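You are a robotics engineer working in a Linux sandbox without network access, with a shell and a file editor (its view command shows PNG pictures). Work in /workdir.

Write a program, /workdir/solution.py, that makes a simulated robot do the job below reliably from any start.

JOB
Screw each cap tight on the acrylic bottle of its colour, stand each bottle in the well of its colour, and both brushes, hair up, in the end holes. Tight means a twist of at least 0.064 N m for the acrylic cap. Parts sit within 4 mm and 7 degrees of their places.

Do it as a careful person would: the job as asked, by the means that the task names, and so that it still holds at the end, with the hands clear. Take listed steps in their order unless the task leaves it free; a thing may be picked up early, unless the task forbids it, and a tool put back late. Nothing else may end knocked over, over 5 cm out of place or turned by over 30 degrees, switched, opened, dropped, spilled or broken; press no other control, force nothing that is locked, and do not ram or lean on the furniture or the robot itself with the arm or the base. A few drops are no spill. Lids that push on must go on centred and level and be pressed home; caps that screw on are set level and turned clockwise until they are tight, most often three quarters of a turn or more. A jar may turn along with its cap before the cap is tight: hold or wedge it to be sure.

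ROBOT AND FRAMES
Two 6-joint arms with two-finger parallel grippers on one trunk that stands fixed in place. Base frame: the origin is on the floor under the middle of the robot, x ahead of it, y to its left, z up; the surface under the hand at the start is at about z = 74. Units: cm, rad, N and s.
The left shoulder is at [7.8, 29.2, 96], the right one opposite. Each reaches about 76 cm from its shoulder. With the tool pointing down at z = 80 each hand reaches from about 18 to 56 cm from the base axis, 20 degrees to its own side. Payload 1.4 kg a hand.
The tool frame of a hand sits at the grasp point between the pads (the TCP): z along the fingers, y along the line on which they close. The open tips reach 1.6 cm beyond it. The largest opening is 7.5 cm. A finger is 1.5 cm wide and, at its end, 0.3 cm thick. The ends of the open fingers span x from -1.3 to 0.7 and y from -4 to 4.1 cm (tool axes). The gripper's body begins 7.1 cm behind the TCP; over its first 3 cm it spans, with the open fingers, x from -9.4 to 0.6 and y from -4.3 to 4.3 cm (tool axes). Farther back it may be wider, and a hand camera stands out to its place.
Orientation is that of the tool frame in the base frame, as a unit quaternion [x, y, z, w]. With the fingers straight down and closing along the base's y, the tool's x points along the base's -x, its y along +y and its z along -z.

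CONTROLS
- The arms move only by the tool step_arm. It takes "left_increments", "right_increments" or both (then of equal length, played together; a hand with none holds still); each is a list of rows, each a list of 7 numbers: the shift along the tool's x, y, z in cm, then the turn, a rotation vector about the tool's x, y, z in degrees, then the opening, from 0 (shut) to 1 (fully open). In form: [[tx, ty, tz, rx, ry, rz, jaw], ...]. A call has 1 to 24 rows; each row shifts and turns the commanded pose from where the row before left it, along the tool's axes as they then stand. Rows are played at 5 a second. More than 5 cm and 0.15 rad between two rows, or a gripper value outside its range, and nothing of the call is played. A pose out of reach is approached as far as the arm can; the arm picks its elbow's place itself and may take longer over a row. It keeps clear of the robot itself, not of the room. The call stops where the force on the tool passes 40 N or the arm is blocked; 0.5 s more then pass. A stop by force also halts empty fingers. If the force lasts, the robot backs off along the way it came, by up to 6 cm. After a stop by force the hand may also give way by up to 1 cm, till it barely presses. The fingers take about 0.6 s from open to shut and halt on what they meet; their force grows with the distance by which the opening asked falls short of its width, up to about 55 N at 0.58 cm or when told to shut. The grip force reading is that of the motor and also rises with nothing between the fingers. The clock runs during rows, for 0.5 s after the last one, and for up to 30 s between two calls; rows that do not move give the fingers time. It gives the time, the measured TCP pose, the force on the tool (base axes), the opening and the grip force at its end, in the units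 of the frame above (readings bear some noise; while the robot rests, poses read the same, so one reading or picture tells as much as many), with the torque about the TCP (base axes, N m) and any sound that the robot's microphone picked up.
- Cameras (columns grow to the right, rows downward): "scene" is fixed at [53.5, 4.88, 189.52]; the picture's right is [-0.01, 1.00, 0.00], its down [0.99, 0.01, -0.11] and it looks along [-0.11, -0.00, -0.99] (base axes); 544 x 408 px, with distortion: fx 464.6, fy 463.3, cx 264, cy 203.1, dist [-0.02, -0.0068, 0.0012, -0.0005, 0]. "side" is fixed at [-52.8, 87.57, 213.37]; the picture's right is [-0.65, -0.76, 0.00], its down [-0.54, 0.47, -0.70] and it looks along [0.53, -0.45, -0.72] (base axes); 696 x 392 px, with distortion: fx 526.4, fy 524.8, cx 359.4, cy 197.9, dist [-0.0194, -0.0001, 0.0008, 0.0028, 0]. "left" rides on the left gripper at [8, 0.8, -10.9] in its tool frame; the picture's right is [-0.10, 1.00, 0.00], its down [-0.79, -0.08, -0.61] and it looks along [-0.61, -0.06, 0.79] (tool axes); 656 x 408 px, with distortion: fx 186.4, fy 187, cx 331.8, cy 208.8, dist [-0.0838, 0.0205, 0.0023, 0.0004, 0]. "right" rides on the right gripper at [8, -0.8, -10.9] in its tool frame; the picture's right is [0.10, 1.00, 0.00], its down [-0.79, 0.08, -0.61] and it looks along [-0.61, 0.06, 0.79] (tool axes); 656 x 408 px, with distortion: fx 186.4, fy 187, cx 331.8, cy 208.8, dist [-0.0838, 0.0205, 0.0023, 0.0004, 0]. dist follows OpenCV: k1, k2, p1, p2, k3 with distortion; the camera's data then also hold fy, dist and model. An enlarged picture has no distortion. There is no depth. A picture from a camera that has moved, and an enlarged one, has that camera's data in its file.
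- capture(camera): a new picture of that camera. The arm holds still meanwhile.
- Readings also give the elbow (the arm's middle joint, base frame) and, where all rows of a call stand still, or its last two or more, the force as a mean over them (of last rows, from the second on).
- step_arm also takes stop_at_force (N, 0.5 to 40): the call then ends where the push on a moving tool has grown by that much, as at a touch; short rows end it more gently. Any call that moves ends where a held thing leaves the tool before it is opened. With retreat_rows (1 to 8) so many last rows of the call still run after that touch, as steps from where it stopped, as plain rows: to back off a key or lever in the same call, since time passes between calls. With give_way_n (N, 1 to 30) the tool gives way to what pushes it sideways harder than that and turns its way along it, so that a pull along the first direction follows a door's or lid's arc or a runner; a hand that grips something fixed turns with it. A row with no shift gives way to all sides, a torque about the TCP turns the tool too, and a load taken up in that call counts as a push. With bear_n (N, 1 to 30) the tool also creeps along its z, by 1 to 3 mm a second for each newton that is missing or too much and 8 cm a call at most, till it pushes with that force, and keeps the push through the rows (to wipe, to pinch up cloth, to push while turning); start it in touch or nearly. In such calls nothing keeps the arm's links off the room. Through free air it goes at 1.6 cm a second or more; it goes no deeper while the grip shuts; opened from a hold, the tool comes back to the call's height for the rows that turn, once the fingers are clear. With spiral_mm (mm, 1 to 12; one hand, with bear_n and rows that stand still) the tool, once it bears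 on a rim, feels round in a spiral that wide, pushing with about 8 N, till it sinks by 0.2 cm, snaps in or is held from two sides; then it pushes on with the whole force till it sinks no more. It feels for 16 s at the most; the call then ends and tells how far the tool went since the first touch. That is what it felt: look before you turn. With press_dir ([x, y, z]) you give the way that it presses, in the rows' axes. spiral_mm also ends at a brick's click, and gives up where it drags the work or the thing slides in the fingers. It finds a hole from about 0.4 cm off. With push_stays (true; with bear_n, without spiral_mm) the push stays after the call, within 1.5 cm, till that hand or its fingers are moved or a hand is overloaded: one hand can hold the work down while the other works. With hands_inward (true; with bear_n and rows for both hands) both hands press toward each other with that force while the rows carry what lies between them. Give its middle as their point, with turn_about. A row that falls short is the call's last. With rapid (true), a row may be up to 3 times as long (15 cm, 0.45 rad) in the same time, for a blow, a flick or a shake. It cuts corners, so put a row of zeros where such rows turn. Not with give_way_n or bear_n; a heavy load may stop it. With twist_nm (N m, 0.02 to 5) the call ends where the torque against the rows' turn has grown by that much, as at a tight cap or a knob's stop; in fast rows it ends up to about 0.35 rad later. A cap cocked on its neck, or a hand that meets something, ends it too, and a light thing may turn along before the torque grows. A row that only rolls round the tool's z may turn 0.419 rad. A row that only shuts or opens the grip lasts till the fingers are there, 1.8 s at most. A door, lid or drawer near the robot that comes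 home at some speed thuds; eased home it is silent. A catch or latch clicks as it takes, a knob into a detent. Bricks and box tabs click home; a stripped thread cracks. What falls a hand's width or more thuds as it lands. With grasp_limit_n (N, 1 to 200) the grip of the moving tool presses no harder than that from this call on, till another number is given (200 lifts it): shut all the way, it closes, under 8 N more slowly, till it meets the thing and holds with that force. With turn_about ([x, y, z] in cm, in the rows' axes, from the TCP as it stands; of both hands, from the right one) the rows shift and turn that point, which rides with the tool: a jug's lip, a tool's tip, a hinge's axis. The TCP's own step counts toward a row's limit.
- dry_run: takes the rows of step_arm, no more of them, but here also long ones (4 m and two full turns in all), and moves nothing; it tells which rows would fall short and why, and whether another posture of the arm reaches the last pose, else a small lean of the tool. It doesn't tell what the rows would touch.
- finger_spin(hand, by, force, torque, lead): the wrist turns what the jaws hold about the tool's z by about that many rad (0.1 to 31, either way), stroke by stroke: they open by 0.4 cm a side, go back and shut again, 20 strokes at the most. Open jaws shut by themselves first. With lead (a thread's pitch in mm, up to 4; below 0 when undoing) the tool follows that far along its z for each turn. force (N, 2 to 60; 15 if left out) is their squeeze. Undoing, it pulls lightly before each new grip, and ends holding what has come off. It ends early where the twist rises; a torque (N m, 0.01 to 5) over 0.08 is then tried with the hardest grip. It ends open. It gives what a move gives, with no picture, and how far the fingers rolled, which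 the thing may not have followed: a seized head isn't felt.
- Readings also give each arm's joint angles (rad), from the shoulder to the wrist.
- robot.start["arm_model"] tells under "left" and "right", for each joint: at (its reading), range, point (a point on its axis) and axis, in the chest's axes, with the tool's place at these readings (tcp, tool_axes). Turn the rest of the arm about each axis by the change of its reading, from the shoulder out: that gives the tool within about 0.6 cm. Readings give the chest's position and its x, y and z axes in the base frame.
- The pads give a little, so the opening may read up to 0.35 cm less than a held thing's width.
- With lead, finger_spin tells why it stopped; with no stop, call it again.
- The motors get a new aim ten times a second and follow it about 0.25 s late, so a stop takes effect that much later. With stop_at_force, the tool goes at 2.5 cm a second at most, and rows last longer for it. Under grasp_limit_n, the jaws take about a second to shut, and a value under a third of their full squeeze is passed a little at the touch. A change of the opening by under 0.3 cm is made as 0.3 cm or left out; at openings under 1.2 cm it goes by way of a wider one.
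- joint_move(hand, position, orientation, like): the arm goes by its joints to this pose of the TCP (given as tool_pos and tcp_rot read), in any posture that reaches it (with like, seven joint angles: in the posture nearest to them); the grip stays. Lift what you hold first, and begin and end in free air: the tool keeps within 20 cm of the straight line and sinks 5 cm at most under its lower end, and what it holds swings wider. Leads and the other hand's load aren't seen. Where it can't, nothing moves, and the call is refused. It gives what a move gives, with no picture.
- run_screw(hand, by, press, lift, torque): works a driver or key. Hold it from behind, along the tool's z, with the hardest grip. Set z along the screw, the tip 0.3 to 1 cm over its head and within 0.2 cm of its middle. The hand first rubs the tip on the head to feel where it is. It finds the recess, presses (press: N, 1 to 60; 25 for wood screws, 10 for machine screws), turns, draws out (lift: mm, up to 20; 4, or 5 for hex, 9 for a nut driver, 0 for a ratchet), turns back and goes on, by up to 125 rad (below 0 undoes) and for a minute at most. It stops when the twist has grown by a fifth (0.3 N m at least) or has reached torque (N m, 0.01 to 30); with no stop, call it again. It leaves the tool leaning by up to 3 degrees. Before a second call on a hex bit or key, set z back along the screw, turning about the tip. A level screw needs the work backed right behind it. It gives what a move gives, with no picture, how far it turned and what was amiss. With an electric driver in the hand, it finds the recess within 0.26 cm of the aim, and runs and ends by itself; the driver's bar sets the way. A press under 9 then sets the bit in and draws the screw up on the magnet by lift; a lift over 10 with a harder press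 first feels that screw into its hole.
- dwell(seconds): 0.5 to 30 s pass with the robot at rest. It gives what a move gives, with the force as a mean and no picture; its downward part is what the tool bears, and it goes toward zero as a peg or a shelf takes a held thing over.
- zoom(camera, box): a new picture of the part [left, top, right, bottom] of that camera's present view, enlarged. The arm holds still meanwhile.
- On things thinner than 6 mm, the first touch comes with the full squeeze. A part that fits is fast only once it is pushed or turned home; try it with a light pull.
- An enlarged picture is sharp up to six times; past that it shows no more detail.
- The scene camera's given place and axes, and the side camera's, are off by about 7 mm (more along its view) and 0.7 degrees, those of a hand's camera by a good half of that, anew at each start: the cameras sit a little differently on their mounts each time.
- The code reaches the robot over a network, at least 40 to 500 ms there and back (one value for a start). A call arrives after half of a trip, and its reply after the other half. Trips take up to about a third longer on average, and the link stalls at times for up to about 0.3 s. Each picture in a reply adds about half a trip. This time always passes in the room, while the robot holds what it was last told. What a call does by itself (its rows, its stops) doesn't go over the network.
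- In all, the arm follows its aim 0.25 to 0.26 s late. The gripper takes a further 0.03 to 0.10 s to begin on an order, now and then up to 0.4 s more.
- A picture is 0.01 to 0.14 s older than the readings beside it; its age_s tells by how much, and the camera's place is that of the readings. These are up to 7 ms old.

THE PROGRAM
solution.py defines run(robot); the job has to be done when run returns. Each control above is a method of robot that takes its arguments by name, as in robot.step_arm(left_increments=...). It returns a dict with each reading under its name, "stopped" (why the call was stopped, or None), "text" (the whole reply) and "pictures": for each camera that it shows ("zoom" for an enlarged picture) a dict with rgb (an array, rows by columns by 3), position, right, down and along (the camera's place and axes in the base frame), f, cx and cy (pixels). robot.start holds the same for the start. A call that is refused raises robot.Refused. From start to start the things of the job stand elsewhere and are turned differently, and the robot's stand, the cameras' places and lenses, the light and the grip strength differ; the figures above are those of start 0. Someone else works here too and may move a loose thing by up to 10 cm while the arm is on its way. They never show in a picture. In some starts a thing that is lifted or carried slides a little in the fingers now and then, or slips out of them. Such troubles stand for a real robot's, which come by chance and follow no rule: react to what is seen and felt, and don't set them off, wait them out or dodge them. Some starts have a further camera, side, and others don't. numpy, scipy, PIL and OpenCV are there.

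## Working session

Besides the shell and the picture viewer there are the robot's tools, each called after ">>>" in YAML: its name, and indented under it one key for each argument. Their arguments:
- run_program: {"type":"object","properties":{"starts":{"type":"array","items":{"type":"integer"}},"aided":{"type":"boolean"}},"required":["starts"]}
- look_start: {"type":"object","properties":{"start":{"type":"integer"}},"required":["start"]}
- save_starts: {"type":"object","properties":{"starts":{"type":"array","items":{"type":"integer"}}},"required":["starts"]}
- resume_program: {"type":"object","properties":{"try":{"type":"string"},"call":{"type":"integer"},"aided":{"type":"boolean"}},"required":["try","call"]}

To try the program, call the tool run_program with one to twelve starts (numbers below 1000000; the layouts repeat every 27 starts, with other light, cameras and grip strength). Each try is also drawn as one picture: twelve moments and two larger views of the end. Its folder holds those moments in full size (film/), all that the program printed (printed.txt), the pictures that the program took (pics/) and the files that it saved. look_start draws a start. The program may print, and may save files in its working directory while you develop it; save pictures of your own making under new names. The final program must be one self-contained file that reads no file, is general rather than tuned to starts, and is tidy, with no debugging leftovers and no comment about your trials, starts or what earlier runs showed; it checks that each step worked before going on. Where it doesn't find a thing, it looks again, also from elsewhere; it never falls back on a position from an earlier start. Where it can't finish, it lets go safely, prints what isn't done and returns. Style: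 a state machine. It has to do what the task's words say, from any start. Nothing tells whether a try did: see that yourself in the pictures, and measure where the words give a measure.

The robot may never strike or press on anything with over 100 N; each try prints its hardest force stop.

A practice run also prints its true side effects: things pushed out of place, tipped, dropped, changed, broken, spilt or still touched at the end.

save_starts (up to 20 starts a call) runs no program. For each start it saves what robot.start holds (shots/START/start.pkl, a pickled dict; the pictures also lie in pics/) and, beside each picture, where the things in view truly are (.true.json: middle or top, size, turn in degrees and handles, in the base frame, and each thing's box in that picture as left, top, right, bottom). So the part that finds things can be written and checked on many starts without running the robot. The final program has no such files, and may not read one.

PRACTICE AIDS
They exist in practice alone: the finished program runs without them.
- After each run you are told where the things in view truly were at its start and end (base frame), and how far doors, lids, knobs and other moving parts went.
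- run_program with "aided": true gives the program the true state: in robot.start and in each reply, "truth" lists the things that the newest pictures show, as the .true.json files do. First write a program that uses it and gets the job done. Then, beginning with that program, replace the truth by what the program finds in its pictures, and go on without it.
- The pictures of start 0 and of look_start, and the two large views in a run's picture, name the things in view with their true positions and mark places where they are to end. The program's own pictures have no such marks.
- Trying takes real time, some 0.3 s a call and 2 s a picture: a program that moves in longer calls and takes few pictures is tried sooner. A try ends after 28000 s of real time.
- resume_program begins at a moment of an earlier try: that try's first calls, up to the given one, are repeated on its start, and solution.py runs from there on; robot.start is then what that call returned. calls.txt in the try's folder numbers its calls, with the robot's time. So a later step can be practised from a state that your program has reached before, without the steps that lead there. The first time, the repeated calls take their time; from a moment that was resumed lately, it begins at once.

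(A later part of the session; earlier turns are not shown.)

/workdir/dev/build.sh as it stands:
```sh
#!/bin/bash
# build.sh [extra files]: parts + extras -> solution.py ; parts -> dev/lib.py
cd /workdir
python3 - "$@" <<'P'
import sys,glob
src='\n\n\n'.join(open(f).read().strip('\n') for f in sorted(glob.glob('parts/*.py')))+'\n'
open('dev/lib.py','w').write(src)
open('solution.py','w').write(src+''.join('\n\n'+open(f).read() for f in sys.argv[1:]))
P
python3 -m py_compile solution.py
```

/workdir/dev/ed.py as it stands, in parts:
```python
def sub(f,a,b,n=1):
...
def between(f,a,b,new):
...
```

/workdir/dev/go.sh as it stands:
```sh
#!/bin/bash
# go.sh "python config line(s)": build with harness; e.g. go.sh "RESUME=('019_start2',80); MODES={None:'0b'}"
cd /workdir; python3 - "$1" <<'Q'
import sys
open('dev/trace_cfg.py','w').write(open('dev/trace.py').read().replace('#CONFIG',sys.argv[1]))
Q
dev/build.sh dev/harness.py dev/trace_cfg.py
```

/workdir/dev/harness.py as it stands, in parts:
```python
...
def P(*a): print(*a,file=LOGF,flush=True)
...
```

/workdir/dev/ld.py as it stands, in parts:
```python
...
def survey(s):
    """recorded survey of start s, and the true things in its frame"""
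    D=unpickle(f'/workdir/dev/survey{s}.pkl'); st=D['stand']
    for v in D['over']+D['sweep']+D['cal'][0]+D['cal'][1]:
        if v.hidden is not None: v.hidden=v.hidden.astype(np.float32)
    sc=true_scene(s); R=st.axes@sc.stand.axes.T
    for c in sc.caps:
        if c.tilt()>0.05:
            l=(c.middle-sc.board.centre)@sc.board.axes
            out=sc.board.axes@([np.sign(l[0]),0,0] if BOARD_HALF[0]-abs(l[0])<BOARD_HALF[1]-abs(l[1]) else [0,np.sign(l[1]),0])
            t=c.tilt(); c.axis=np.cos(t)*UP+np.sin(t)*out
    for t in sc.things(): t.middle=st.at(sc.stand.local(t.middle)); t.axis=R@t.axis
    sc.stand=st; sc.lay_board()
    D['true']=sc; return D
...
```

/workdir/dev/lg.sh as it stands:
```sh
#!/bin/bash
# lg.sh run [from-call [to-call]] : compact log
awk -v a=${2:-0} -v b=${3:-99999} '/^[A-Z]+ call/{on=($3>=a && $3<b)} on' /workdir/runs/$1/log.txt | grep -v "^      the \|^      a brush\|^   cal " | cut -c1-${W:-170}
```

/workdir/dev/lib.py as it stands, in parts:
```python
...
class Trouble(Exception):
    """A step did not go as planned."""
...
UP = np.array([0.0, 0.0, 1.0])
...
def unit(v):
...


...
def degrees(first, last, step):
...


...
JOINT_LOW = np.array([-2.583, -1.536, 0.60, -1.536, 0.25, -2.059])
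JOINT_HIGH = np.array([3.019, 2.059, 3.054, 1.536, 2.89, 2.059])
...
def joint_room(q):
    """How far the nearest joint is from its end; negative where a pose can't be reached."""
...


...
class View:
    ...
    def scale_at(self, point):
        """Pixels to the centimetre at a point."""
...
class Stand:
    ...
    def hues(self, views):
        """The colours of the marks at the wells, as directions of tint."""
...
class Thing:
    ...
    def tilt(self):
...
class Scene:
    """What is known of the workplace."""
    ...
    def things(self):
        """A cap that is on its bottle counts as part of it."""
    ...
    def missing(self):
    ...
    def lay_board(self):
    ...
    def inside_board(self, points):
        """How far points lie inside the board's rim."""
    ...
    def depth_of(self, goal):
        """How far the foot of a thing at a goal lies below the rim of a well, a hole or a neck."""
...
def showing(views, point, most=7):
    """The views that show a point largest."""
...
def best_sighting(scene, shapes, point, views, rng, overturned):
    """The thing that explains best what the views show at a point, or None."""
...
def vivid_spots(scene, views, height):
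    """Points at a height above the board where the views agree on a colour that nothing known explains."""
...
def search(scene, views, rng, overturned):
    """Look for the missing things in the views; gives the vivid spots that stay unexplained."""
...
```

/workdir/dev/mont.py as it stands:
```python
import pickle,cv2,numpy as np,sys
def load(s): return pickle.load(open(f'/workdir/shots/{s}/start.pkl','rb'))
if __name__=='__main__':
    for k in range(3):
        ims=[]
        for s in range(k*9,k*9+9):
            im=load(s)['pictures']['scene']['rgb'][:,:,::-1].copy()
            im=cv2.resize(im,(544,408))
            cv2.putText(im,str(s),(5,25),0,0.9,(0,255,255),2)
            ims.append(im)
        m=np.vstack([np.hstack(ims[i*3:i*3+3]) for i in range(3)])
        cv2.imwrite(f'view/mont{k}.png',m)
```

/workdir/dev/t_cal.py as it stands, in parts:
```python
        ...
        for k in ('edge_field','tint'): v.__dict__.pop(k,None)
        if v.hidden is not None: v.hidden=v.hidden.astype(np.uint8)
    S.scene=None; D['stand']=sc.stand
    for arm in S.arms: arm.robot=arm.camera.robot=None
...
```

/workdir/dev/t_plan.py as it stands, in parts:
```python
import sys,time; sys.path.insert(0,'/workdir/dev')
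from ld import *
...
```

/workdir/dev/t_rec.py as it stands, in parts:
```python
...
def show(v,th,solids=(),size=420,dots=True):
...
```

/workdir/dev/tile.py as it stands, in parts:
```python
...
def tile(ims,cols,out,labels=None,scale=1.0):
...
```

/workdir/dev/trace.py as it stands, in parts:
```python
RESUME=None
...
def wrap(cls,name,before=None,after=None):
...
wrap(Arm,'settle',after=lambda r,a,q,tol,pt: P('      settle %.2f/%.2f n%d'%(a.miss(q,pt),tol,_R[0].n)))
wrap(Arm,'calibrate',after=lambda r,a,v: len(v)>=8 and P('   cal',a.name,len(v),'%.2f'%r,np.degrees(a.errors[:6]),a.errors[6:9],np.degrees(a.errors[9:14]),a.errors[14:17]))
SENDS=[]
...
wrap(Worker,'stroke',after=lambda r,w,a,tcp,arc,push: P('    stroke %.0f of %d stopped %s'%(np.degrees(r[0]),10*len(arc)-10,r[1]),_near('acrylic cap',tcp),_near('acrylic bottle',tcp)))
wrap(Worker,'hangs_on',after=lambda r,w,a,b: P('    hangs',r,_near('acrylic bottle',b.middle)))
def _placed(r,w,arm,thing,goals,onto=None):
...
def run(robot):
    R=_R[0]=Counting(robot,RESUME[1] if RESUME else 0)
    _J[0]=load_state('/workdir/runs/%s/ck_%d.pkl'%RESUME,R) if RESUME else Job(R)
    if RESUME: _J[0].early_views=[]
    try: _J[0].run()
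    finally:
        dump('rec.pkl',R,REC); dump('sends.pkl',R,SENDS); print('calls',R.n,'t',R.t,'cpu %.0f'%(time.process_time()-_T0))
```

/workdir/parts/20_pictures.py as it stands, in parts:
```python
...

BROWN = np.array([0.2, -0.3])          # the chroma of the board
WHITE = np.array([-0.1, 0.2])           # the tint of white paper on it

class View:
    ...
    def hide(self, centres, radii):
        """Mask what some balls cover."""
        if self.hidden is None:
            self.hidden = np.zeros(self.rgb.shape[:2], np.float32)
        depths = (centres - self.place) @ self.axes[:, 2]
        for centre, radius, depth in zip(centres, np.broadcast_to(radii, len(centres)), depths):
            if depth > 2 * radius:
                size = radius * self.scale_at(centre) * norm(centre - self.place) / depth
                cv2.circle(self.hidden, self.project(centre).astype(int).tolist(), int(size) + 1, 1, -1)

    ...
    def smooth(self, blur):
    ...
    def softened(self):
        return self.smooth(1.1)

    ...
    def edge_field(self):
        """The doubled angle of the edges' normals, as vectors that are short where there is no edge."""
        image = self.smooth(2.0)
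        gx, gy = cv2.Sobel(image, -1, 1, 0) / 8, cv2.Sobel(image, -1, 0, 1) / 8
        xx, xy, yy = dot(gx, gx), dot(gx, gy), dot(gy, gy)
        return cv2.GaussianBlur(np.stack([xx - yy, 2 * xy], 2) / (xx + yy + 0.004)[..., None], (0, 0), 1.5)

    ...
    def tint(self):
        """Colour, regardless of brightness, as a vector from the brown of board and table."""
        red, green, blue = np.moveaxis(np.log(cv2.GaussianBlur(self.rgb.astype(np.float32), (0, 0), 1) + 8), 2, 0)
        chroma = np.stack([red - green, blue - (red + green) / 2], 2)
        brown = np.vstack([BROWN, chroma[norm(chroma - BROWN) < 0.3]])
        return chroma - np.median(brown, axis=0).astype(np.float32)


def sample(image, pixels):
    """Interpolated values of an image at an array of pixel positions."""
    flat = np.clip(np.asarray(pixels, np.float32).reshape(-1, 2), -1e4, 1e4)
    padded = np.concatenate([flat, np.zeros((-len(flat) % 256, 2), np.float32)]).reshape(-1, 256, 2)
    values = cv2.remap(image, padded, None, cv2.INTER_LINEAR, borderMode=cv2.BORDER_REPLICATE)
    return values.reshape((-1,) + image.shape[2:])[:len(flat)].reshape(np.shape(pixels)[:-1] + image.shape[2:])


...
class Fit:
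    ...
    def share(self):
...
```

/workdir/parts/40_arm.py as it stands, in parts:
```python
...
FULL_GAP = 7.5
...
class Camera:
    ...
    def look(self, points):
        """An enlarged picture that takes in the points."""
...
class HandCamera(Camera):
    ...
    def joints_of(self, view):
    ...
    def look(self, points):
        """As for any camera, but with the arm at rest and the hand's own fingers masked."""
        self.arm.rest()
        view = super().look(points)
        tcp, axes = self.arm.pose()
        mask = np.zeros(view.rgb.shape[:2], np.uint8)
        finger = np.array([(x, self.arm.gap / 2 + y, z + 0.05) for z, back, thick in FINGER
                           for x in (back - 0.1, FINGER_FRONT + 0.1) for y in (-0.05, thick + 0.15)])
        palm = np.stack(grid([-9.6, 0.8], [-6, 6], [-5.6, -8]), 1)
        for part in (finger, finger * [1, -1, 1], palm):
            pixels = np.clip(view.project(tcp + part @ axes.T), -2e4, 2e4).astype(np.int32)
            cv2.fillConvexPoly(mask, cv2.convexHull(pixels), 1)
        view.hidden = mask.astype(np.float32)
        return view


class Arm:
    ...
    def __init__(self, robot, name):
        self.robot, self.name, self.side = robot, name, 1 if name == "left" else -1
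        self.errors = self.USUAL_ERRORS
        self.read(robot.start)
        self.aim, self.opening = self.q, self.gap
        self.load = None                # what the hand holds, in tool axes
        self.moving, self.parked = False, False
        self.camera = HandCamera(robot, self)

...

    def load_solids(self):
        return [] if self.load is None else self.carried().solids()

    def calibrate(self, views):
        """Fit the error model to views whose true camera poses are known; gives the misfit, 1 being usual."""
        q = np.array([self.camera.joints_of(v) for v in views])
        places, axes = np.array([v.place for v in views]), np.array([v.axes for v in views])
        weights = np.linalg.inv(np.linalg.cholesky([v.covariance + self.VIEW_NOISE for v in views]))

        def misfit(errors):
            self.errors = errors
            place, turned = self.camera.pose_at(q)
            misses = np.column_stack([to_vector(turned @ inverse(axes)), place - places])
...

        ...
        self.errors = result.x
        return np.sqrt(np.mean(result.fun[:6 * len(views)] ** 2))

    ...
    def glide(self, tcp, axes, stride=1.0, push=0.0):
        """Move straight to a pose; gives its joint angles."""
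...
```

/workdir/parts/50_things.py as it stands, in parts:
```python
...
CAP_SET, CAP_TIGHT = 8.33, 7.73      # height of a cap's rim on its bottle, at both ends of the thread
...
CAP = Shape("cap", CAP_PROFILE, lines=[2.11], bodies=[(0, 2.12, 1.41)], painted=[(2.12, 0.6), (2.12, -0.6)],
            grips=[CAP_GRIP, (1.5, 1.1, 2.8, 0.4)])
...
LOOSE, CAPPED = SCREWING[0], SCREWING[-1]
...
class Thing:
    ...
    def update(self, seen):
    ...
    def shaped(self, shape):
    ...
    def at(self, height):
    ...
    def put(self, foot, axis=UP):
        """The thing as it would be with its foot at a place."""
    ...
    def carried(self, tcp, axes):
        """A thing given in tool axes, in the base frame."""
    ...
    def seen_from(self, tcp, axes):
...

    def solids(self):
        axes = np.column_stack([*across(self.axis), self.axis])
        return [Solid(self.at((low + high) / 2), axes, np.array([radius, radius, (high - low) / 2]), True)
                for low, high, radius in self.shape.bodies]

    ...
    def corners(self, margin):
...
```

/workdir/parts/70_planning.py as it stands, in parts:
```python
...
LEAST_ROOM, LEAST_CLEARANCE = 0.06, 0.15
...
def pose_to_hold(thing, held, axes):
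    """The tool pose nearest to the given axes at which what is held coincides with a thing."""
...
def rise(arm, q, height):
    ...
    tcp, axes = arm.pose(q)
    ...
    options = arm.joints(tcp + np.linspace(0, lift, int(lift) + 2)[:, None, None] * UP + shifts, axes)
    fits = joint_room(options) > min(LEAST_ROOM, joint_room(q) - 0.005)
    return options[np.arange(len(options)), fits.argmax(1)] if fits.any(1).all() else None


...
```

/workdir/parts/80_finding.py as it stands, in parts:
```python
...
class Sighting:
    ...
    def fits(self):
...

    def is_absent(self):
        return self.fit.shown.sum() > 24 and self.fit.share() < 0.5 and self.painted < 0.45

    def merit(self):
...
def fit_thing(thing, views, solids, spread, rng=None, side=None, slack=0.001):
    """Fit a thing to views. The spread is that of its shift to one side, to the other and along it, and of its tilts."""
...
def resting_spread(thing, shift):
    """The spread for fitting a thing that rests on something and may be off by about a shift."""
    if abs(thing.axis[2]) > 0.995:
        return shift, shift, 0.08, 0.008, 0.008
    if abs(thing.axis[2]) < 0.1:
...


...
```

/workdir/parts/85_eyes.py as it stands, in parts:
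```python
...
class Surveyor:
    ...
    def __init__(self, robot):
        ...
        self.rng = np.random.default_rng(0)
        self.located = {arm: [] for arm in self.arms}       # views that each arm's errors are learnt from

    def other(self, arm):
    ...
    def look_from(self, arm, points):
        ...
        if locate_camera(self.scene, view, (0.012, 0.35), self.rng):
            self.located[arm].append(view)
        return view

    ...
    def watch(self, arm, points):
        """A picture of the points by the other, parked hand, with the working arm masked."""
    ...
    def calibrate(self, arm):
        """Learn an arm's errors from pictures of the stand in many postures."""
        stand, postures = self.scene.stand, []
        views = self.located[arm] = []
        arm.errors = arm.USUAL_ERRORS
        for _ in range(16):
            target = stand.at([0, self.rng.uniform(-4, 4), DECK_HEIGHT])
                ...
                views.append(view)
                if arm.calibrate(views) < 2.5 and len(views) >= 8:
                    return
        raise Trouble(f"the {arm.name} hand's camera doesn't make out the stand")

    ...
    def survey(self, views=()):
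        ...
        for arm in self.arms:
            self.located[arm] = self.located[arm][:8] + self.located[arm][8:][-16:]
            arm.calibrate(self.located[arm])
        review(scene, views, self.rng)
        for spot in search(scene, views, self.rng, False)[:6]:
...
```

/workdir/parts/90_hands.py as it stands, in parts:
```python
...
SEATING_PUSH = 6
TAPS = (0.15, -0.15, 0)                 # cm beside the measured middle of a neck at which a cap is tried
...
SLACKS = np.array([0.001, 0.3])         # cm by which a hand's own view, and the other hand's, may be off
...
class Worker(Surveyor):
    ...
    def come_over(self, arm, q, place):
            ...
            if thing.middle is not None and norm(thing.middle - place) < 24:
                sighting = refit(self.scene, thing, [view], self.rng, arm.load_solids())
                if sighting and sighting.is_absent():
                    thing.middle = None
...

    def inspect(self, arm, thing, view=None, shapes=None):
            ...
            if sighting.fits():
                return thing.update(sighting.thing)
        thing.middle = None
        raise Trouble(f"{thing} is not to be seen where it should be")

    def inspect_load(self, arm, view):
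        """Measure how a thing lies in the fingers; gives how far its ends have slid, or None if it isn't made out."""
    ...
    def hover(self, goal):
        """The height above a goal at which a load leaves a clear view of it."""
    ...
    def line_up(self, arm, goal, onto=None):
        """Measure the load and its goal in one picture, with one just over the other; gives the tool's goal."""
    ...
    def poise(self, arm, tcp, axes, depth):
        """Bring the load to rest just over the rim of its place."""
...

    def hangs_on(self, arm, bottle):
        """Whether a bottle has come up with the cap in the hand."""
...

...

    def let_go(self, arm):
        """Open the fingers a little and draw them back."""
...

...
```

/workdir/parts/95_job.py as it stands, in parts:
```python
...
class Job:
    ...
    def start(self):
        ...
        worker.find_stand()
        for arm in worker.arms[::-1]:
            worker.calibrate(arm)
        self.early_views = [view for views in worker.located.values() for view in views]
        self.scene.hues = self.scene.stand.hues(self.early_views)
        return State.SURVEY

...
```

```bash
cd /workdir; cp -r parts /tmp/parts_026; cat > /tmp/e1.py <<'E'
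import sys; sys.path.insert(0,'/workdir/dev')
from ed import *
# memory
f='parts/20_pictures.py'
sub(f,'''BROWN = np.array([0.2, -0.3])          # the chroma of the board
''','''BROWN = np.array([0.2, -0.3])           # the chroma of the board
''')
sub(f,"self.hidden = np.zeros(self.rgb.shape[:2], np.float32)","self.hidden = np.zeros(self.rgb.shape[:2], np.uint8)")
sub(f,"return self.smooth(1.1)","return packed(self.smooth(1.1))")
sub(f,"return cv2.GaussianBlur(np.stack([xx - yy, 2 * xy], 2) / (xx + yy + 0.004)[..., None], (0, 0), 1.5)","return packed(cv2.GaussianBlur(np.stack([xx - yy, 2 * xy], 2) / (xx + yy + 0.004)[..., None], (0, 0), 1.5))")
sub(f,'''return chroma - np.median(brown, axis=0).astype(np.float32)

''','''return packed(chroma - np.median(brown, axis=0))


def packed(image):
    """An image in thousandths, which halves its size."""
    return np.round(1000 * image).astype(np.int16)

''')
sub(f,'''    return values.reshape((-1,) + image''','''    values = values * np.float32(0.001 if image.dtype == np.int16 else 1)
    return values.reshape((-1,) + image''')
f='parts/40_arm.py'
sub(f,"mask = np.zeros(view.rgb.shape[:2], np.uint8)\n","view.hidden = np.zeros(view.rgb.shape[:2], np.uint8)\n")
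sub(f,'''            cv2.fillConvexPoly(mask, cv2.convexHull(pixels), 1)
        view.hidden = mask.astype(np.float32)
''','''            cv2.fillConvexPoly(view.hidden, cv2.convexHull(pixels), 1)
''')
sub(f,"self.aim, self.opening = self.q, self.gap\n","self.aim, self.opening = self.q, min(self.gap, FULL_GAP)\n")
sub(f,'''        self.errors = self.USUAL_ERRORS
        self.read''','''        self.errors = self.USUAL_ERRORS
        self.stations = []              # joint readings, each with the camera's true place and axes and their covariance
        self.read''')
sub(f,'''    def load_solids(self):
        return [] if self.load is None else self.carried().solids()
''','''    def load_solids(self, margin=0.0):
        return [] if self.load is None else self.carried().solids(margin)
''')
sub(f,'''    def calibrate(self, views):
        """Fit the error model to views whose true camera poses are known; gives the misfit, 1 being usual."""
        q = np.array([self.camera.joints_of(v) for v in views])
        places, axes = np.array([v.place for v in views]), np.array([v.axes for v in views])
        weights = np.linalg.inv(np.linalg.cholesky([v.covariance + self.VIEW_NOISE for v in views]))
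''','''    def note(self, view):
        """Keep the true camera pose of a view, along with the first and the latest others."""
        station = self.camera.joints_of(view), view.place, view.axes, view.covariance
        self.stations = self.stations[:8] + self.stations[8:][-15:] + [station]

    def calibrate(self):
        """Fit the error model to the noted camera poses; gives the misfit, 1 being usual."""
        q, places, axes, covariances = (np.array(part) for part in zip(*self.stations))
        weights = np.linalg.inv(np.linalg.cholesky(covariances + self.VIEW_NOISE))
''')
sub(f,"result.fun[:6 * len(views)]","result.fun[:6 * len(q)]")
f='parts/85_eyes.py'
sub(f,'''        self.located = {arm: [] for arm in self.arms}       # views that each arm's errors are learnt from
''','')
sub(f,"self.located[arm].append(view)","arm.note(view)")
sub(f,'''in many postures."""
        stand, postures = self.scene.stand, []
        views = self.located[arm] = []
        arm.errors = arm.USUAL_ERRORS
''','''in many postures; gives the pictures."""
        stand, postures, views = self.scene.stand, [], []
        arm.errors, arm.stations = arm.USUAL_ERRORS, []
''')
sub(f,'''                if arm.calibrate(views) < 2.5 and len(views) >= 8:
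                    return
''','''                arm.note(view)
                if arm.calibrate() < 2.5 and len(views) >= 8:
                    return views
''')
sub(f,'''            self.located[arm] = self.located[arm][:8] + self.located[arm][8:][-16:]
            arm.calibrate(self.located[arm])
''','''            arm.calibrate()
''')
f='parts/95_job.py'
sub(f,'''        for arm in worker.arms[::-1]:
            worker.calibrate(arm)
        self.early_views = [view for views in worker.located.values() for view in views]
''','''        self.early_views = [view for arm in worker.arms[::-1] for view in worker.calibrate(arm)]
''')
f='parts/50_things.py'
sub(f,"def solids(self):","def solids(self, margin=0.0):")
sub(f,"np.array([radius, radius, (high - low) / 2]), True)","np.array([radius, radius, (high - low) / 2]) + margin, True)")
# caps askew
f='parts/80_finding.py'
sub(f,'''    if abs(thing.axis[2]) > 0.995:
''','''    may_lean = thing.shape is CAP and shift > 0.5
    if abs(thing.axis[2]) > 0.995 and not may_lean:
''')
f='parts/90_hands.py'
sub(f,"self.rng, arm.load_solids())\n                if sighting","self.rng, arm.load_solids(0.6))\n                if sighting")
sub(f,'''                return thing.update(sighting.thing)
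        thing.middle = None
        raise Trouble(f"{thing} is not to be seen where it should be")
''','''                return thing.update(sighting.thing)
        if not sighting.is_screened():
            thing.middle = None
            raise Trouble(f"{thing} is not to be seen where it should be")
''')
between(f,'    def hangs_on(','    def let_go(','''    def hanging(self, arm, bottle):
        """A bottle as it hangs from the cap in the hand, in tool axes; None if it has not come up with the cap."""
        cap, pose = arm.carried(), arm.pose()
        points = np.vstack([thing.corners(0.5) for thing in (bottle, cap)])
        views, solids = [arm.camera.look(points), self.watch(arm, points)], self.scene.solids([bottle]) + cap.solids()
        lifted, firm = bottle.put(cap.at(-CAP_SET), cap.axis), (0.1, 0.1, 0.08, 0.015, 0.015)
        standing, straight, askew = (fit_thing(guess, views, solids, spread, self.rng, pose[1][:, 1], SLACKS / 2)
                                     for guess, spread in ((bottle, firm), (lifted, firm),
                                                           (lifted, (0.1, 0.6, 0.15, 0.02, 0.13))))
        best = askew if askew.fit.share() > straight.fit.share() + 0.1 else straight
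        return best.thing.seen_from(*pose) if best.fit.share() > 0.6 and best.merit() > standing.merit() else None

    def seat(self, arm, goal, bottle):
        """Tap the cap in the hand onto a bottle's neck, until a light pull shows that the thread has taken it."""
        bottle.capping, bottle.turned, depth = True, 0.0, self.scene.depth_of(goal)
        for attempt in range(5):
            tcp, axes = self.line_up(arm, goal, bottle)
            sideways = unit(axes[:, attempt % 2] * [1, 1, 0])
            for shift in TAPS:
                spot = tcp + shift * (1 + attempt // 2) * sideways
                self.poise(arm, spot, axes, depth)
                arm.glide(spot + 0.15 * UP, axes, 0.4)
                arm.glide(spot - 0.05 * attempt * UP, axes, 0.4, SEATING_PUSH)
            for lift in (1.5 * UP + 0.8 * axes[:, 1], self.hover(goal) * UP):
                arm.glide(tcp + 1.1 * UP, axes, 0.6)
                arm.glide(tcp + lift, axes, 0.6)
                held = self.hanging(arm, bottle)
                if held:
                    tcp, axes = pose_to_hold(bottle, held, axes)
                    arm.glide(tcp + 0.8 * UP, axes, 0.6)
                    arm.glide(tcp - 0.1 * UP, axes, 0.4)
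                    return bottle.update(bottle.shaped(LOOSE))
        bottle.capping = False
        raise Trouble(f"{arm.load} doesn't take on its bottle")

''')
f='parts/80_finding.py'
sub(f,'''    def is_absent(self):
        return self.fit.shown.sum() > 24 and''','''    def is_screened(self):
        """Whether too little of it is in sight to tell anything."""
        return self.fit.shown.sum() < 28

    def is_absent(self):
        return not self.is_screened() and''')
f='parts/70_planning.py'
sub(f,'''    fits = joint_room(options) > min(LEAST_ROOM, joint_room(q) - 0.005)
    return options[np.arange(len(options)), fits.argmax(1)] if fits.any(1).all() else None
''','''    room = np.minimum(joint_room(options), min(LEAST_ROOM, joint_room(q) - 0.005))
    way = options[np.arange(len(options)), room.argmax(1)]
    if room.max(1).min() < -0.3:
        return None
    return np.clip(way, np.minimum(JOINT_LOW + 0.01, q), np.maximum(JOINT_HIGH - 0.01, q))
''')
f='dev/trace.py'
sub(f,"lambda r,a,v: len(v)>=8 and P('   cal',a.name,len(v),","lambda r,a: len(a.stations)>=8 and P('   cal',a.name,len(a.stations),")
sub(f,"wrap(Worker,'hangs_on',after=lambda r,w,a,b: P('    hangs',r,","wrap(Worker,'hanging',after=lambda r,w,a,b: P('    hangs',bool(r),r and (r.middle,r.axis),")
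sub(f,"    if RESUME: _J[0].early_views=[]\n","""    if RESUME:
        _J[0].early_views=[]
        for a,vs in getattr(_J[0].worker,'located',{}).items():
            a.stations=[]
            for v in vs: a.note(v)
""")
sub(f,"'cpu %.0f'%(time.process_time()-_T0))\n","'cpu %.0f'%(time.process_time()-_T0),'MB',__import__('resource').getrusage(0).ru_maxrss//1024)\n")
sub('dev/ld.py',"        if v.hidden is not None: v.hidden=v.hidden.astype(np.float32)\n","        if v.hidden is not None: v.hidden=v.hidden.astype(np.uint8)\n")
E
python3 /tmp/e1.py && dev/build.sh && cat dev/t_find.py | head -40; cat dev/plan_all.sh dev/t_plan.py; grep -n "def rise" -A14 parts/70_planning.py
```

```text
import sys,time; sys.path.insert(0,'/workdir/dev')
from ld import *
verbose='-v' in sys.argv
_bs=lib.best_sighting
def bs(scene,shapes,point,views,rng,o):
    r=_bs(scene,shapes,point,views,rng,o)
    if verbose: print('   cand',point,None if r is None else (r.thing.shape.name,r.thing.middle,r.thing.axis,'%.2f'%r.fit.share(),r.fit.count(),'%.2f'%r.painted,r.tint,paint_of(scene,r.tint)))
    return r
lib.best_sighting=bs
_fr=lib.fit_resting
def fr(thing,views,*a):
    r=_fr(thing,views,*a)
    if '-vv' in sys.argv: print('        ',thing.shape.name,thing.middle,thing.axis,'->',r.thing.middle,r.thing.axis,'%.2f %.2f m%.2f'%(r.fit.share(),r.painted,r.merit()),r.fit.matched,r.fit.shown,len(views))
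    return r
lib.fit_resting=fr
for s in [int(a) for a in sys.argv[1:] if a[0]!='-'] or SURVEYS:
    D=survey(s); S=D['S']; T=D['true']; sc=Scene(S.arms); sc.stand=D['stand']; sc.lay_board(); t0=time.time()
    views=D['sweep']+D['cal'][0]+D['cal'][1]+([] if '-n' in sys.argv else D['over'])
    sc.hues=sc.stand.hues(D['cal'][0]+D['cal'][1])
    search(sc,views,np.random.default_rng(0),False)
    out=[]
    for a,b in zip(sc.bottles+sc.caps+sorted(sc.brushes,key=lambda b:1e9 if b.middle is None else sc.stand.local(b.middle)[0]),T.bottles+T.caps+T.brushes):
        out.append('MISS(%s%s)'%(b.shape.name,b.paint) if a.middle is None else '%.2f/%d'%(norm(a.middle-b.middle),np.degrees(abs(a.tilt()-b.tilt()) if b.shape is CAP else angle_between(a.axis,b.axis))))
    print(s,' '.join(out),'t%.0f'%(time.time()-t0),np.degrees(np.arctan2(*sc.hues.T[::-1])).round())
cd /workdir; dev/build.sh; (python3 dev/t_plan.py $(seq 0 13) > /tmp/plan1.txt & python3 dev/t_plan.py $(seq 14 26) > /tmp/plan2.txt; wait); cat /tmp/plan1.txt /tmp/plan2.txt > /tmp/plan.txt; grep -c cost /tmp/plan.txt; awk '/==/{s=$3} /NONE|make room|LYING|TROUBLE/{print s,$0} /time/{t=t" "$2"/"$4} END{print t}' /tmp/plan.txt | uniq
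import sys,time; sys.path.insert(0,'/workdir/dev')
from ld import *
def prep(s):
    sc=true_scene(s)
    for c in sc.caps:
        if c.tilt()>0.05:
            l=(c.middle-sc.board.centre)@sc.board.axes
            out=sc.board.axes@([np.sign(l[0]),0,0] if BOARD_HALF[0]-abs(l[0])<BOARD_HALF[1]-abs(l[1]) else [0,np.sign(l[1]),0])
            t=c.tilt(); c.axis=np.cos(t)*UP+np.sin(t)*out
    sc.lay_rests()
    for a in sc.arms: a.q=PARKED; a.parked=True
    return sc
def desc(t):
    tcp,ax=t.arm.pose(t.pick)
    return '%s%s %s cost %.2f lean %.0f th %.0f from %s -> %s %s%s'%(t.thing.shape.name,t.thing.paint,t.arm.name[0],t.cost,np.degrees(np.arccos(-ax[2,2])),-np.degrees(np.arctan2(t.held.axis[0],-t.held.axis[2])),t.thing.middle,t.goal.at(0),'LYING' if t.goal.tilt()>1 else '','ONTO' if t.onto else '')
_mr=lib.make_room
def mr(*a):
    r=_mr(*a); print('     make room',r is not None,[str(t) for t in a[2]]); return r
lib.make_room=mr
def dry(t,sc):
    """the routes that the transfer needs"""
    a=t.arm; w=object.__new__(Worker); w.scene=sc
    def go(q):
        if route(sc,a,q) is None: raise Trouble('no route')
        a.q=q
    tcp,axes=a.pose(t.pick); q=a.joints(tcp-BACK_OFF*axes[:,2],axes)
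    way=rise(a,q,CEILING)
    if way is None: raise Trouble('no way down')
    go(way[-1]); a.opening=a.gap=t.width+JAW_ROOM; go(q); a.q=t.pick; a.opening=0; a.gap=t.width; a.load=t.held
    with sc.hiding([t.thing]):
        goal,q=handiest(sc,a,[(t.goal,0)]); tcp,axes=a.pose(q); above=a.joints(tcp+w.hover(goal)*UP,axes)
        way=rise(a,above,CEILING)
        if way is None: raise Trouble('no way down 2')
        go(way[-1]); go(above)
    a.load=None; a.opening=a.gap=t.width+RELEASE_ROOM; a.q=a.joints(tcp-BACK_OFF*axes[:,2],axes)
    commit(t); go(PARKED)
def commit(t):
    if t.onto: t.onto.update(t.onto.shaped(LOOSE)); t.onto.capping=True; t.thing.middle=None
    else: t.thing.update(t.goal)
def play(sc,limit=60,say=print):
    job=object.__new__(Job); job.scene=sc; n=0
    for it in range(limit):
        st=job.choose()
        if st is State.TIGHTEN:
            b=job.subject; b.update(b.shaped(CAPPED)); b.capping=False
        elif st is State.PICK:
            t=job.transfer; say('    ',desc(t)); n+=1
            try: dry(t,sc)
            except Trouble as e:
                say('     TROUBLE',e); t.thing.failures+=1; a=t.arm; a.load=None; a.q=PARKED; a.opening=a.gap=5
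        else: break
    return n,job.undone()
if __name__=='__main__':
  for s in map(int,sys.argv[1:]):
    t0=time.time(); sc=prep(s); print('== start',s,sc.stand.origin,np.degrees(sc.stand.yaw))
    n,u=play(sc)
    for l in u: print('NONE',l)
    print('   time %.1f n %d'%(time.time()-t0,n),flush=True)
203:def rise(arm, q, height):
204-    """Joint angles up from q until hand and load are above a height, giving way where the reach ends."""
205-    tcp, axes = arm.pose(q)
206-    centres, radii = arm.balls(q, arm.opening, arm.load)
207-    lift = max(height - (centres[:, 2] - radii).min(), 0)
208-    shifts = np.array(sorted(np.arange(-10, 16, 0.5), key=abs))[:, None] * unit((arm_root(arm.side) - tcp) * [1, 1, 0])
209-    options = arm.joints(tcp + np.linspace(0, lift, int(lift) + 2)[:, None, None] * UP + shifts, axes)
210-    room = np.minimum(joint_room(options), min(LEAST_ROOM, joint_room(q) - 0.005))
211-    way = options[np.arange(len(options)), room.argmax(1)]
212-    if room.max(1).min() < -0.3:
213-        return None
214-    return np.clip(way, np.minimum(JOINT_LOW + 0.01, q), np.maximum(JOINT_HIGH - 0.01, q))
215-
216-
217-def route(scene, arm, goal):
```

```bash
cd /workdir; (python3 dev/t_find.py > /tmp/find.txt 2>&1 &) ; dev/go.sh "MODES={None:'3'}; RESUME=('026_start20',566)"; sleep 200; cat /tmp/find.txt
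```

```text
0 0.11/0 0.10/0 0.03/0 0.09/0 0.14/0 0.05/0 0.08/0 0.06/0 0.09/0 0.14/0 0.09/1 0.05/1 t10 [-176.  -91.   23.   71.  130.]
2 0.06/0 0.06/0 0.06/0 0.08/0 0.08/0 0.06/0 0.05/0 0.03/0 0.04/0 0.06/0 0.05/1 0.06/1 t9 [-175.  -92.   23.   74.  130.]
4 0.07/0 0.05/0 0.06/0 0.10/0 0.04/0 0.11/0 0.06/0 0.08/0 0.09/0 0.13/0 0.08/1 0.06/1 t11 [-174.  -92.   24.   72.  129.]
6 0.08/0 0.13/1 0.12/0 0.49/3 0.13/0 0.15/0 0.18/0 0.07/0 0.14/0 MISS(cap4) 0.17/1 0.17/0 t22 [-175.  -92.   24.   71.  130.]
8 0.08/0 0.09/0 0.15/1 0.11/0 0.03/0 0.06/0 0.06/0 0.03/0 0.15/1 0.06/1 0.06/1 0.06/1 t12 [-174.  -91.   22.   70.  130.]
11 0.03/0 0.05/0 0.05/0 0.05/1 0.13/0 0.08/0 0.07/0 0.08/0 0.05/0 0.11/0 0.09/0 0.08/1 t10 [-175.  -91.   24.   72.  129.]
16 0.06/0 0.07/0 0.06/0 0.11/0 0.06/0 0.10/0 0.08/0 0.09/1 0.08/0 0.07/0 0.06/0 0.05/0 t13 [-174.  -92.   23.   71.  130.]
24 0.02/0 0.01/0 0.09/0 0.14/0 0.12/0 0.07/0 0.10/1 0.15/0 0.08/0 0.08/0 0.07/0 0.04/0 t9 [-176.  -92.   27.   75.  129.]
26 0.10/0 0.03/0 0.26/0 0.06/0 0.14/0 0.13/0 0.21/0 0.09/0 0.13/0 0.16/5 0.06/1 0.04/1 t11 [-174.  -91.   23.   72.  129.]
28 0.05/0 0.19/0 0.04/0 0.08/0 0.06/0 0.03/0 0.09/0 0.07/0 0.06/0 0.07/0 0.06/0 0.06/0 t11 [-175.  -92.   23.   72.  130.]
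```

>>> resume_program:
  try: "026_start20"
  call: 566
  aided: true

```text
start 20: the program ran to its end; ended at 1491 s after 155 calls; force stops 0; side effects: none; picture: runs/027_start20/film.png
truly, at the start (base frame, cm): acrylic bottle middle [62.8, -6.1, 79.0], turned 78.0 degrees; acrylic bottle middle [34.1, 29.8, 79.0], turned -53.0 degrees; acrylic bottle middle [40.9, -16.7, 79.0], turned 39.0 degrees; acrylic bottle middle [40.0, 17.3, 79.0], turned 31.0 degrees; acrylic bottle middle [43.3, 37.3, 79.0], turned 103.0 degrees; shader brush middle [36.0, -1.7, 76.3], turned -1.0 degrees; shader brush middle [40.8, -1.7, 76.3], turned -1.0 degrees; acrylic cap middle [53.3, 37.0, 75.6], turned 27.0 degrees; acrylic cap middle [44.2, -22.9, 75.6], turned 101.0 degrees; acrylic cap middle [37.8, 37.2, 75.6], turned 28.0 degrees; acrylic cap middle [62.5, -14.2, 75.6], turned 164.0 degrees; acrylic cap middle [34.6, -37.7, 75.6], turned 6.0 degrees; painting board middle [48.0, -2.0, 75.1], turned -90.0 degrees; paint stand middle [52.6, -2.0, 77.9], turned -90.0 degrees
truly, at the end (base frame, cm): acrylic bottle middle [62.7, -6.1, 79.0], turned 78.0 degrees; acrylic bottle middle [53.0, 3.5, 79.6], turned -97.0 degrees; acrylic bottle middle [40.5, -16.5, 79.0], turned 18.0 degrees; acrylic bottle middle [39.7, 16.5, 79.0], turned 23.0 degrees; acrylic bottle middle [41.5, 25.0, 79.0], turned 65.0 degrees; shader brush middle [35.9, -1.7, 76.3], turned -1.0 degrees; shader brush middle [40.7, -1.7, 76.3], turned -1.0 degrees; acrylic cap middle [53.2, 37.0, 75.6], turned 27.0 degrees; acrylic cap middle [53.0, 3.5, 84.0], turned 162.0 degrees; acrylic cap middle [40.5, -16.5, 83.4], turned -53.0 degrees; acrylic cap middle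 [39.7, 16.5, 83.4], turned -95.0 degrees; acrylic cap middle [41.5, 25.0, 83.4], turned 133.0 degrees
Not done: the cap on the bottle of well 5 is not tight.
Not done: the bottle of well 1 is not in its place.
Not done: the bottle of well 2 is not in its place.
Not done: the bottle of well 3 is not in its place.
Not done: the bottle of well 5 is not in its place.
Not done: a brush is not in its place.
Not done: a brush is not in its place.
calls 721 t 1491.1 cpu 15 MB 148
```

```bash
cd /workdir; W=190 dev/lg.sh 027_start20 566 640 | head -60; python3 dev/t_find.py 6 -v | tail -20
```

```text
CHOOSE call 566 t 1204 cpu 1 
PICK call 566 t 1204 cpu 1 the cap of well 4 left cost 1.71 lean 0 held 0 from [36.42 10.18 75.67] -> [33.46 28.   82.95] ONTO
      fit #574 cap L2.12 sp 0.25 share 0.79 n 53/67 paint 0.86 d [-0.01 -0.35 -0.15] err [ 0.2  -0.29 -0.09] tilt 0.2/0
      fit #576 cap L2.12 sp 0.25 share 0.94 n 63/67 paint 0.86 d [-0.03 -0.03 -0.16] err [ 0.17 -0.32 -0.11] tilt 0.3/0
      settle 0.09/0.09 n578
      closed gap 2.66 off [-0.07 -0.03 -0.03]
PLACE call 579 t 1228 cpu 1 
      fit #581 cap L2.12 sp 0.10 share 0.85 n 42/42+13/23 paint 0.86 d [-0.08 -0.09  0.01] err [ 0.4   0.05 -0.16] tilt 0.3/0
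      fit #581 cap L2.12 sp 0.50 share 0.87 n 39/41+19/26 paint 0.86 d [-0.36 -0.11  0.35] err [0.12 0.02 0.18] tilt 6.0/0
    load [ 0.09 -0.08  1.15] [-0.  0. -1.] slid 0.12
      fit #584 cap L2.12 sp 0.10 share 0.79 n 42/46+14/25 paint 0.86 d [-0.07 -0.07  0.03] err [ 0.4  -0.09 -0.17] tilt 0.6/0
      fit #584 cap L2.12 sp 0.50 share 0.80 n 44/46+13/25 paint 0.86 d [-0.1  -0.07  0.1 ] err [ 0.37 -0.09 -0.1 ] tilt 1.1/0
    load [ 0.16 -0.15  1.12] [ 0.01  0.   -1.  ] slid 0.11
      fit #584 bottle L8.82 sp 0.25 share 0.73 n 65/89 paint 0.55 d [ 0.24 -0.18 -0.02] err [ 0.36 -0.14 -0.02] tilt 0.9/0
      settle 0.08/0.07 n588
      down push 0: off [ 0.01 -0.05  0.08] F [ 2.7 -0.1  8.4]
      down push 6: off [-0.14 -0.02  0.1 ] F [ 4.   0.8 17.2]
      settle 0.05/0.07 n592
      down push 0: off [ 0.   -0.01 -0.2 ] F [ 0.9 -0.7  0.5]
      down push 6: off [-0.05  0.06 -0.15] F [-0.3 -0.1  3. ]
      settle 0.05/0.07 n596
      down push 0: off [0.06 0.01 0.02] F [-0.6 -0.7  2.1]
      down push 6: off [-0.02  0.02 -0.16] F [-3.   0.1  2.2]
      fit #601 bottle L8.82 sp 0.10 share 0.40 n 12/56+45/87 paint 0.33 d [-0.11  0.12  0.09] err [-0.05 -0.72 -1.54] tilt 1.1/3
      fit #601 bottle L8.82 sp 0.10 share 0.73 n 22/42+48/54 paint 0.52 d [0.09 0.12 0.03] err [ 0.1   0.12 -0.17] tilt 2.1/3
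      fit #601 bottle L8.82 sp 0.60 share 0.85 n 30/40+50/54 paint 0.52 d [0.13 0.12 0.03] err [ 0.14  0.12 -0.17] tilt 3.0/3
    hangs True (array([-0.01, -0.05,  6.06]), array([ 0.06,  0.  , -1.  ])) ([34.3, 30.5, 80.6], -53.0, 3)
      down push 0: off [ 0.1   0.07 -0.08] F [ 2.1 -1.   4.9]
      fit #607 bottle L10.45 sp 0.25 share 0.86 n 84/98 paint 0.72 d [ 0.19  0.02 -0.03] err [ 0.33  0.08 -0.03] tilt 0.3/0
      fit #607 bottle L10.25 sp 0.25 share 0.92 n 92/100 paint 0.73 d [0.2  0.02 0.11] err [0.33 0.08 0.11] tilt 0.1/0
      fit #607 bottle L10.05 sp 0.25 share 0.85 n 86/101 paint 0.75 d [0.21 0.02 0.25] err [0.34 0.08 0.25] tilt 0.2/0
      fit #607 bottle L9.85 sp 0.25 share 0.64 n 65/101 paint 0.75 d [0.28 0.   0.11] err [0.41 0.06 0.11] tilt 0.7/0
    placed the bottle of well 4 [33.98 27.9  74.71]  ([34.3, 29.6, 84.0], -153.0, 0) ([34.3, 29.6, 79.0], -53.0, 0)
CHOOSE call 607 t 1265 cpu 4 
TIGHTEN call 607 t 1265 cpu 4 the bottle of well 4
      fit #612 bottle L10.45 sp 0.25 share 0.87 n 86/99 paint 0.90 d [-0.21  0.03  0.05] err [0.12 0.11 0.05] tilt 0.4/0
      fit #612 bottle L10.25 sp 0.25 share 0.85 n 87/102 paint 0.90 d [-0.21  0.04  0.17] err [0.12 0.11 0.17] tilt 0.2/0
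      fit #612 bottle L10.05 sp 0.25 share 0.82 n 84/102 paint 0.90 d [-0.21  0.07  0.23] err [0.13 0.13 0.23] tilt 0.6/0
      fit #612 bottle L9.85 sp 0.25 share 0.59 n 60/102 paint 0.90 d [-0.22  0.14  0.18] err [0.11 0.2  0.18] tilt 1.1/0
      settle 0.07/0.09 n614
      closed gap 2.62 off [-0.03  0.01 -0.06]
    stroke 149 of 150 stopped False ([34.3, 29.6, 84.0], -153.0, 0) ([34.3, 29.6, 79.0], -53.0, 0)
      fit #622 bottle L10.45 sp 0.25 share 0.89 n 90/101 paint 0.90 d [-0.17 -0.36 -0.07] err [ 0.09  0.09 -0.07] tilt 0.7/0
      fit #622 bottle L10.25 sp 0.25 share 0.94 n 97/103 paint 0.90 d [-0.17 -0.36  0.07] err [0.08 0.08 0.07] tilt 0.3/0
      fit #622 bottle L10.05 sp 0.25 share 0.91 n 94/103 paint 0.90 d [-0.18 -0.36  0.22] err [0.07 0.08 0.22] tilt 0.1/0
      fit #622 bottle L9.85 sp 0.25 share 0.81 n 83/103 paint 0.90 d [-0.17 -0.34  0.31] err [0.08 0.09 0.31] tilt 0.6/0
      settle 0.09/0.09 n624
      closed gap 2.62 off [-0.07  0.07 -0.11]
    stroke 150 of 150 stopped False ([34.2, 29.3, 83.8], 57.0, 0) ([34.2, 29.3, 79.0], -54.0, 0)
      fit #632 bottle L10.45 sp 0.25 share 0.88 n 89/101 paint 0.84 d [-0.18 -0.22 -0.14] err [ 0.02  0.1  -0.14] tilt 0.5/0
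      fit #632 bottle L10.25 sp 0.25 share 0.92 n 95/103 paint 0.90 d [-0.16 -0.18  0.01] err [0.04 0.13 0.01] tilt 0.6/0
      fit #632 bottle L10.05 sp 0.25 share 0.98 n 101/103 paint 0.90 d [-0.16 -0.18  0.15] err [0.03 0.13 0.15] tilt 0.2/0
      fit #632 bottle L9.85 sp 0.25 share 0.88 n 91/103 paint 0.90 d [-0.16 -0.17  0.28] err [0.03 0.13 0.28] tilt 0.2/0
      settle 0.07/0.09 n635
      closed gap 2.62 off [ 0.04 -0.05  0.05]
    stroke 150 of 150 stopped False ([34.1, 29.1, 83.7], -93.0, 0) ([34.1, 29.1, 79.0], -56.0, 0)
      fit #643 bottle L10.45 sp 0.25 share 0.85 n 86/101 paint 0.77 d [-0.09 -0.12 -0.21] err [-0.05  0.03 -0.21] tilt 0.2/0
      fit #643 bottle L10.25 sp 0.25 share 0.87 n 90/103 paint 0.88 d [-0.06 -0.04 -0.08] err [-0.01  0.11 -0.08] tilt 0.8/0
      fit #643 bottle L10.05 sp 0.25 share 0.95 n 98/103 paint 0.90 d [-0.06 -0.04  0.08] err [-0.01  0.11  0.08] tilt 0.5/0
      fit #643 bottle L9.85 sp 0.25 share 0.93 n 96/103 paint 0.90 d [-0.06 -0.03  0.21] err [-0.01  0.11  0.21] tilt 0.1/0
   cand [ 14.55 -29.22  76.4 ] None
   cand [ 14.53 -26.82  76.4 ] None
   cand [30.36 50.96 76.4 ] ('bottle', array([30.48, 54.35, 75.25]), array([0.08, 0.99, 0.07]), '0.87', np.int64(216), '0.81', array([0.21, 0.49]), 3)
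   cand [ 9.7  41.56 76.4 ] None
   cand [10.36 29.86 76.4 ] None
   cand [10.35 32.26 76.4 ] None
   cand [13.21 59.58 76.4 ] None
   cand [16.19 64.99 76.4 ] None
   cand [ 9.78 25.66 76.4 ] None
   cand [18.35 52.4  76.4 ] None
   cand [ 11.92 -43.93  76.4 ] None
   cand [ 10.11 -42.14  76.4 ] None
   cand [ 16.07 -34.91  76.4 ] None
   cand [ 16.09 -38.51  76.4 ] None
   cand [12.39 44.87 76.4 ] None
   cand [ 13.38 -36.72  76.4 ] None
   cand [ 10.03 -25.94  76.4 ] None
   cand [ 19.75 -50.79  76.4 ] None
   cand [ 10.62 -23.54  76.4 ] None
6 0.08/0 0.13/1 0.12/0 0.49/3 0.13/0 0.15/0 0.18/0 0.07/0 0.14/0 MISS(cap4) 0.17/1 0.17/0 t22 [-175.  -92.   24.   71.  130.]
```

```bash
cd /workdir; python3 - <<'E'
import sys; sys.path.insert(0,'dev')
from ld import *
D=survey(6); T=D['true']
for t in T.things(): print(t,t.middle,np.degrees(t.tilt()).round(),T.inside_board(t.middle).round(1))
c=T.caps[4]
views=D['sweep']+D['cal'][0]+D['cal'][1]+D['over']
vs=showing(views,c.middle); ims=[]
from t_rec import show
for v in vs: ims.append(show(v,c,size=300)); print(v.scale_at(c.middle))
tile(ims,4,'view/a.png',['']*len(ims))
sc=Scene(D['S'].arms); sc.stand=D['stand']; sc.lay_board(); sc.hues=sc.stand.hues(D['cal'][0]+D['cal'][1])
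search(sc,views,np.random.default_rng(0),False)
print([str(t) for t in sc.missing()])
print(vivid_spots(sc,views,1.8)[:12])
print(best_sighting(sc,[CAP],c.middle+[0,0,.7],views,np.random.default_rng(0),False))
E
ls runs | grep "start6$"
```

```text
the bottle of well 1 [47.73 14.95 79.  ] 0.0 0.6
the bottle of well 2 [31.34 33.57 79.  ] 0.0 13.7
the bottle of well 3 [ 30.47 -13.34  79.  ] 0.0 15.0
the bottle of well 4 [30.34 54.46 75.7 ] 90.0 -7.2
the bottle of well 5 [25.93 -6.16 79.  ] 0.0 10.5
a brush [19.87  7.51 76.3 ] 90.0 4.5
a brush [24.67  7.53 76.3 ] 90.0 9.3
the cap of well 1 [ 23.31 -21.87  75.6 ] 0.0 7.8
the cap of well 2 [ 29.99 -18.04  75.6 ] 0.0 14.5
the cap of well 3 [38.11 38.9  75.6 ] 0.0 8.4
the cap of well 4 [16.24 -8.31 75.6 ] 0.0 0.8
the cap of well 5 [19.31 39.21 75.6 ] 0.0 4.1
14.032514722328443
11.924123709608537
11.55840363354402
11.175699315340408
10.549922175518724
10.440665147752938
7.1488619740788035
['the cap of well 5']
[[ 19.61  39.21  76.4 ]
 [ 15.11 -22.01  76.4 ]
 [ 14.42  -3.72  76.4 ]
 [ 14.78 -16.01  76.4 ]
 [ 14.76 -12.41  76.4 ]
 [ 14.22  37.68  76.4 ]
 [ 31.03  36.56  76.4 ]
 [ 14.65  11.58  76.4 ]
 [ 14.69   3.48  76.4 ]
 [ 14.55 -29.22  76.4 ]
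 [ 14.53 -26.82  76.4 ]
 [  9.7   41.56  76.4 ]]
Sighting(thing=Thing(shape=<lib.Shape object at 0x7ff865c84830>, paint=None, middle=array([19.48, 39.19, 75.55]), axis=array([ 0., -0.,  1.]), capping=False, turned=0.0, failures=0), fit=Fit(values=array([ 0.03,  0.11, -0.06, -0.  , -0.  ]), covariance=array([[ 0.01, -0.  , -0.  , -0.  , -0.  ],
       [-0.  ,  0.01, -0.  , -0.  , -0.  ],
       [-0.  , -0.  ,  0.  , -0.  , -0.  ],
       [-0.  , -0.  , -0.  ,  0.  , -0.  ],
       [-0.  , -0.  , -0.  , -0.  ,  0.  ]]), shown=array([63, 67, 54]), matched=array([41, 64, 53])), tint=array([-0.36,  0.43]), painted=np.float64(0.9473684210526315), strain=np.float64(0.8706968830459916))
010_start6
011_start6
012_start6
013_start6
014_start6
018_start6
```

View /workdir/view/a.png

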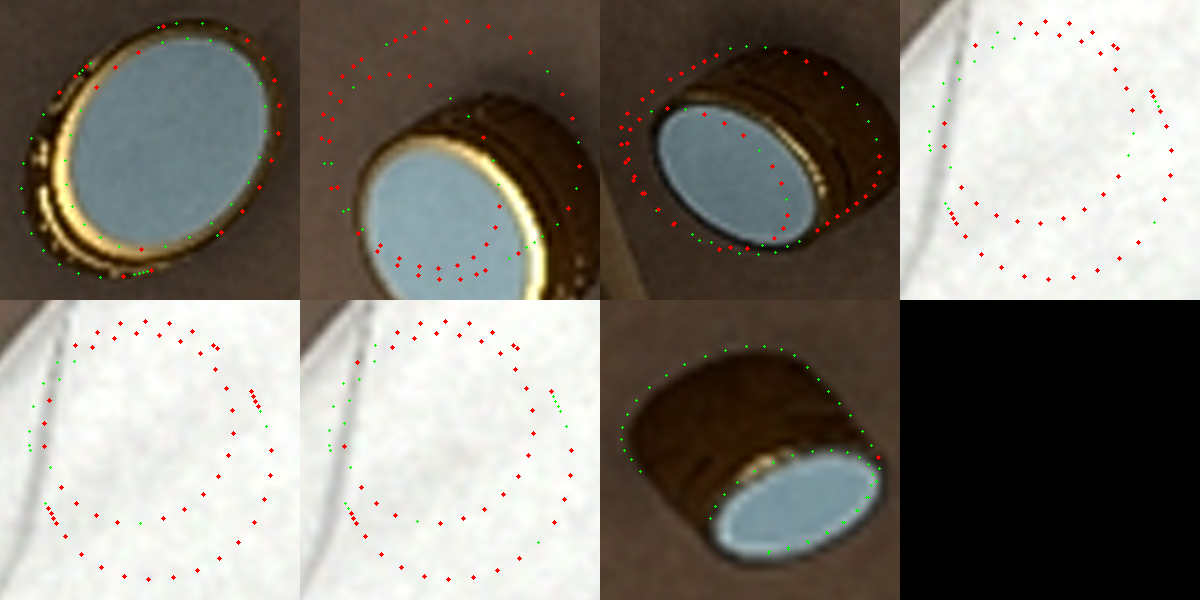

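```bash
cd /workdir; time bash dev/plan_all.sh
```

```text
570
0      make room True ['the bottle of well 5', 'the cap of well 5']
4      make room True ['the bottle of well 4', 'the cap of well 4']
4      make room True ['the bottle of well 5', 'the cap of well 5']
6      bottle3 l cost 7.09 lean 0 th 90 from [31.7 55.2 75.7] -> [24.   -7.59 76.35] LYING
6      make room False ['the bottle of well 4', 'the cap of well 4']
6 NONE Not done: the cap on the bottle of well 4 is not tight.
6 NONE Not done: the bottle of well 4 is not in its place.
16      bottle4 r cost 6.82 lean 15 th 90 from [ 51.1 -53.3  75.8] -> [ 39.   -28.59  76.35] LYING
24      make room True ['the bottle of well 3', 'the cap of well 3']
26      make room True ['the bottle of well 4', 'the cap of well 4']
 30.9/23 27.5/22 24.7/21 26.6/22 39.2/23 26.5/23 26.4/16 22.7/21 27.3/21 18.3/18 23.7/19 33.2/21 24.6/21 27.6/23 26.8/21 29.1/22 38.3/25 25.9/22 26.1/20 30.3/23 26.6/22 25.2/21 22.8/20 13.2/16 37.9/23 26.9/21 25.3/20
real	6m19.852s
user	11m39.600s
sys	0m29.236s
```

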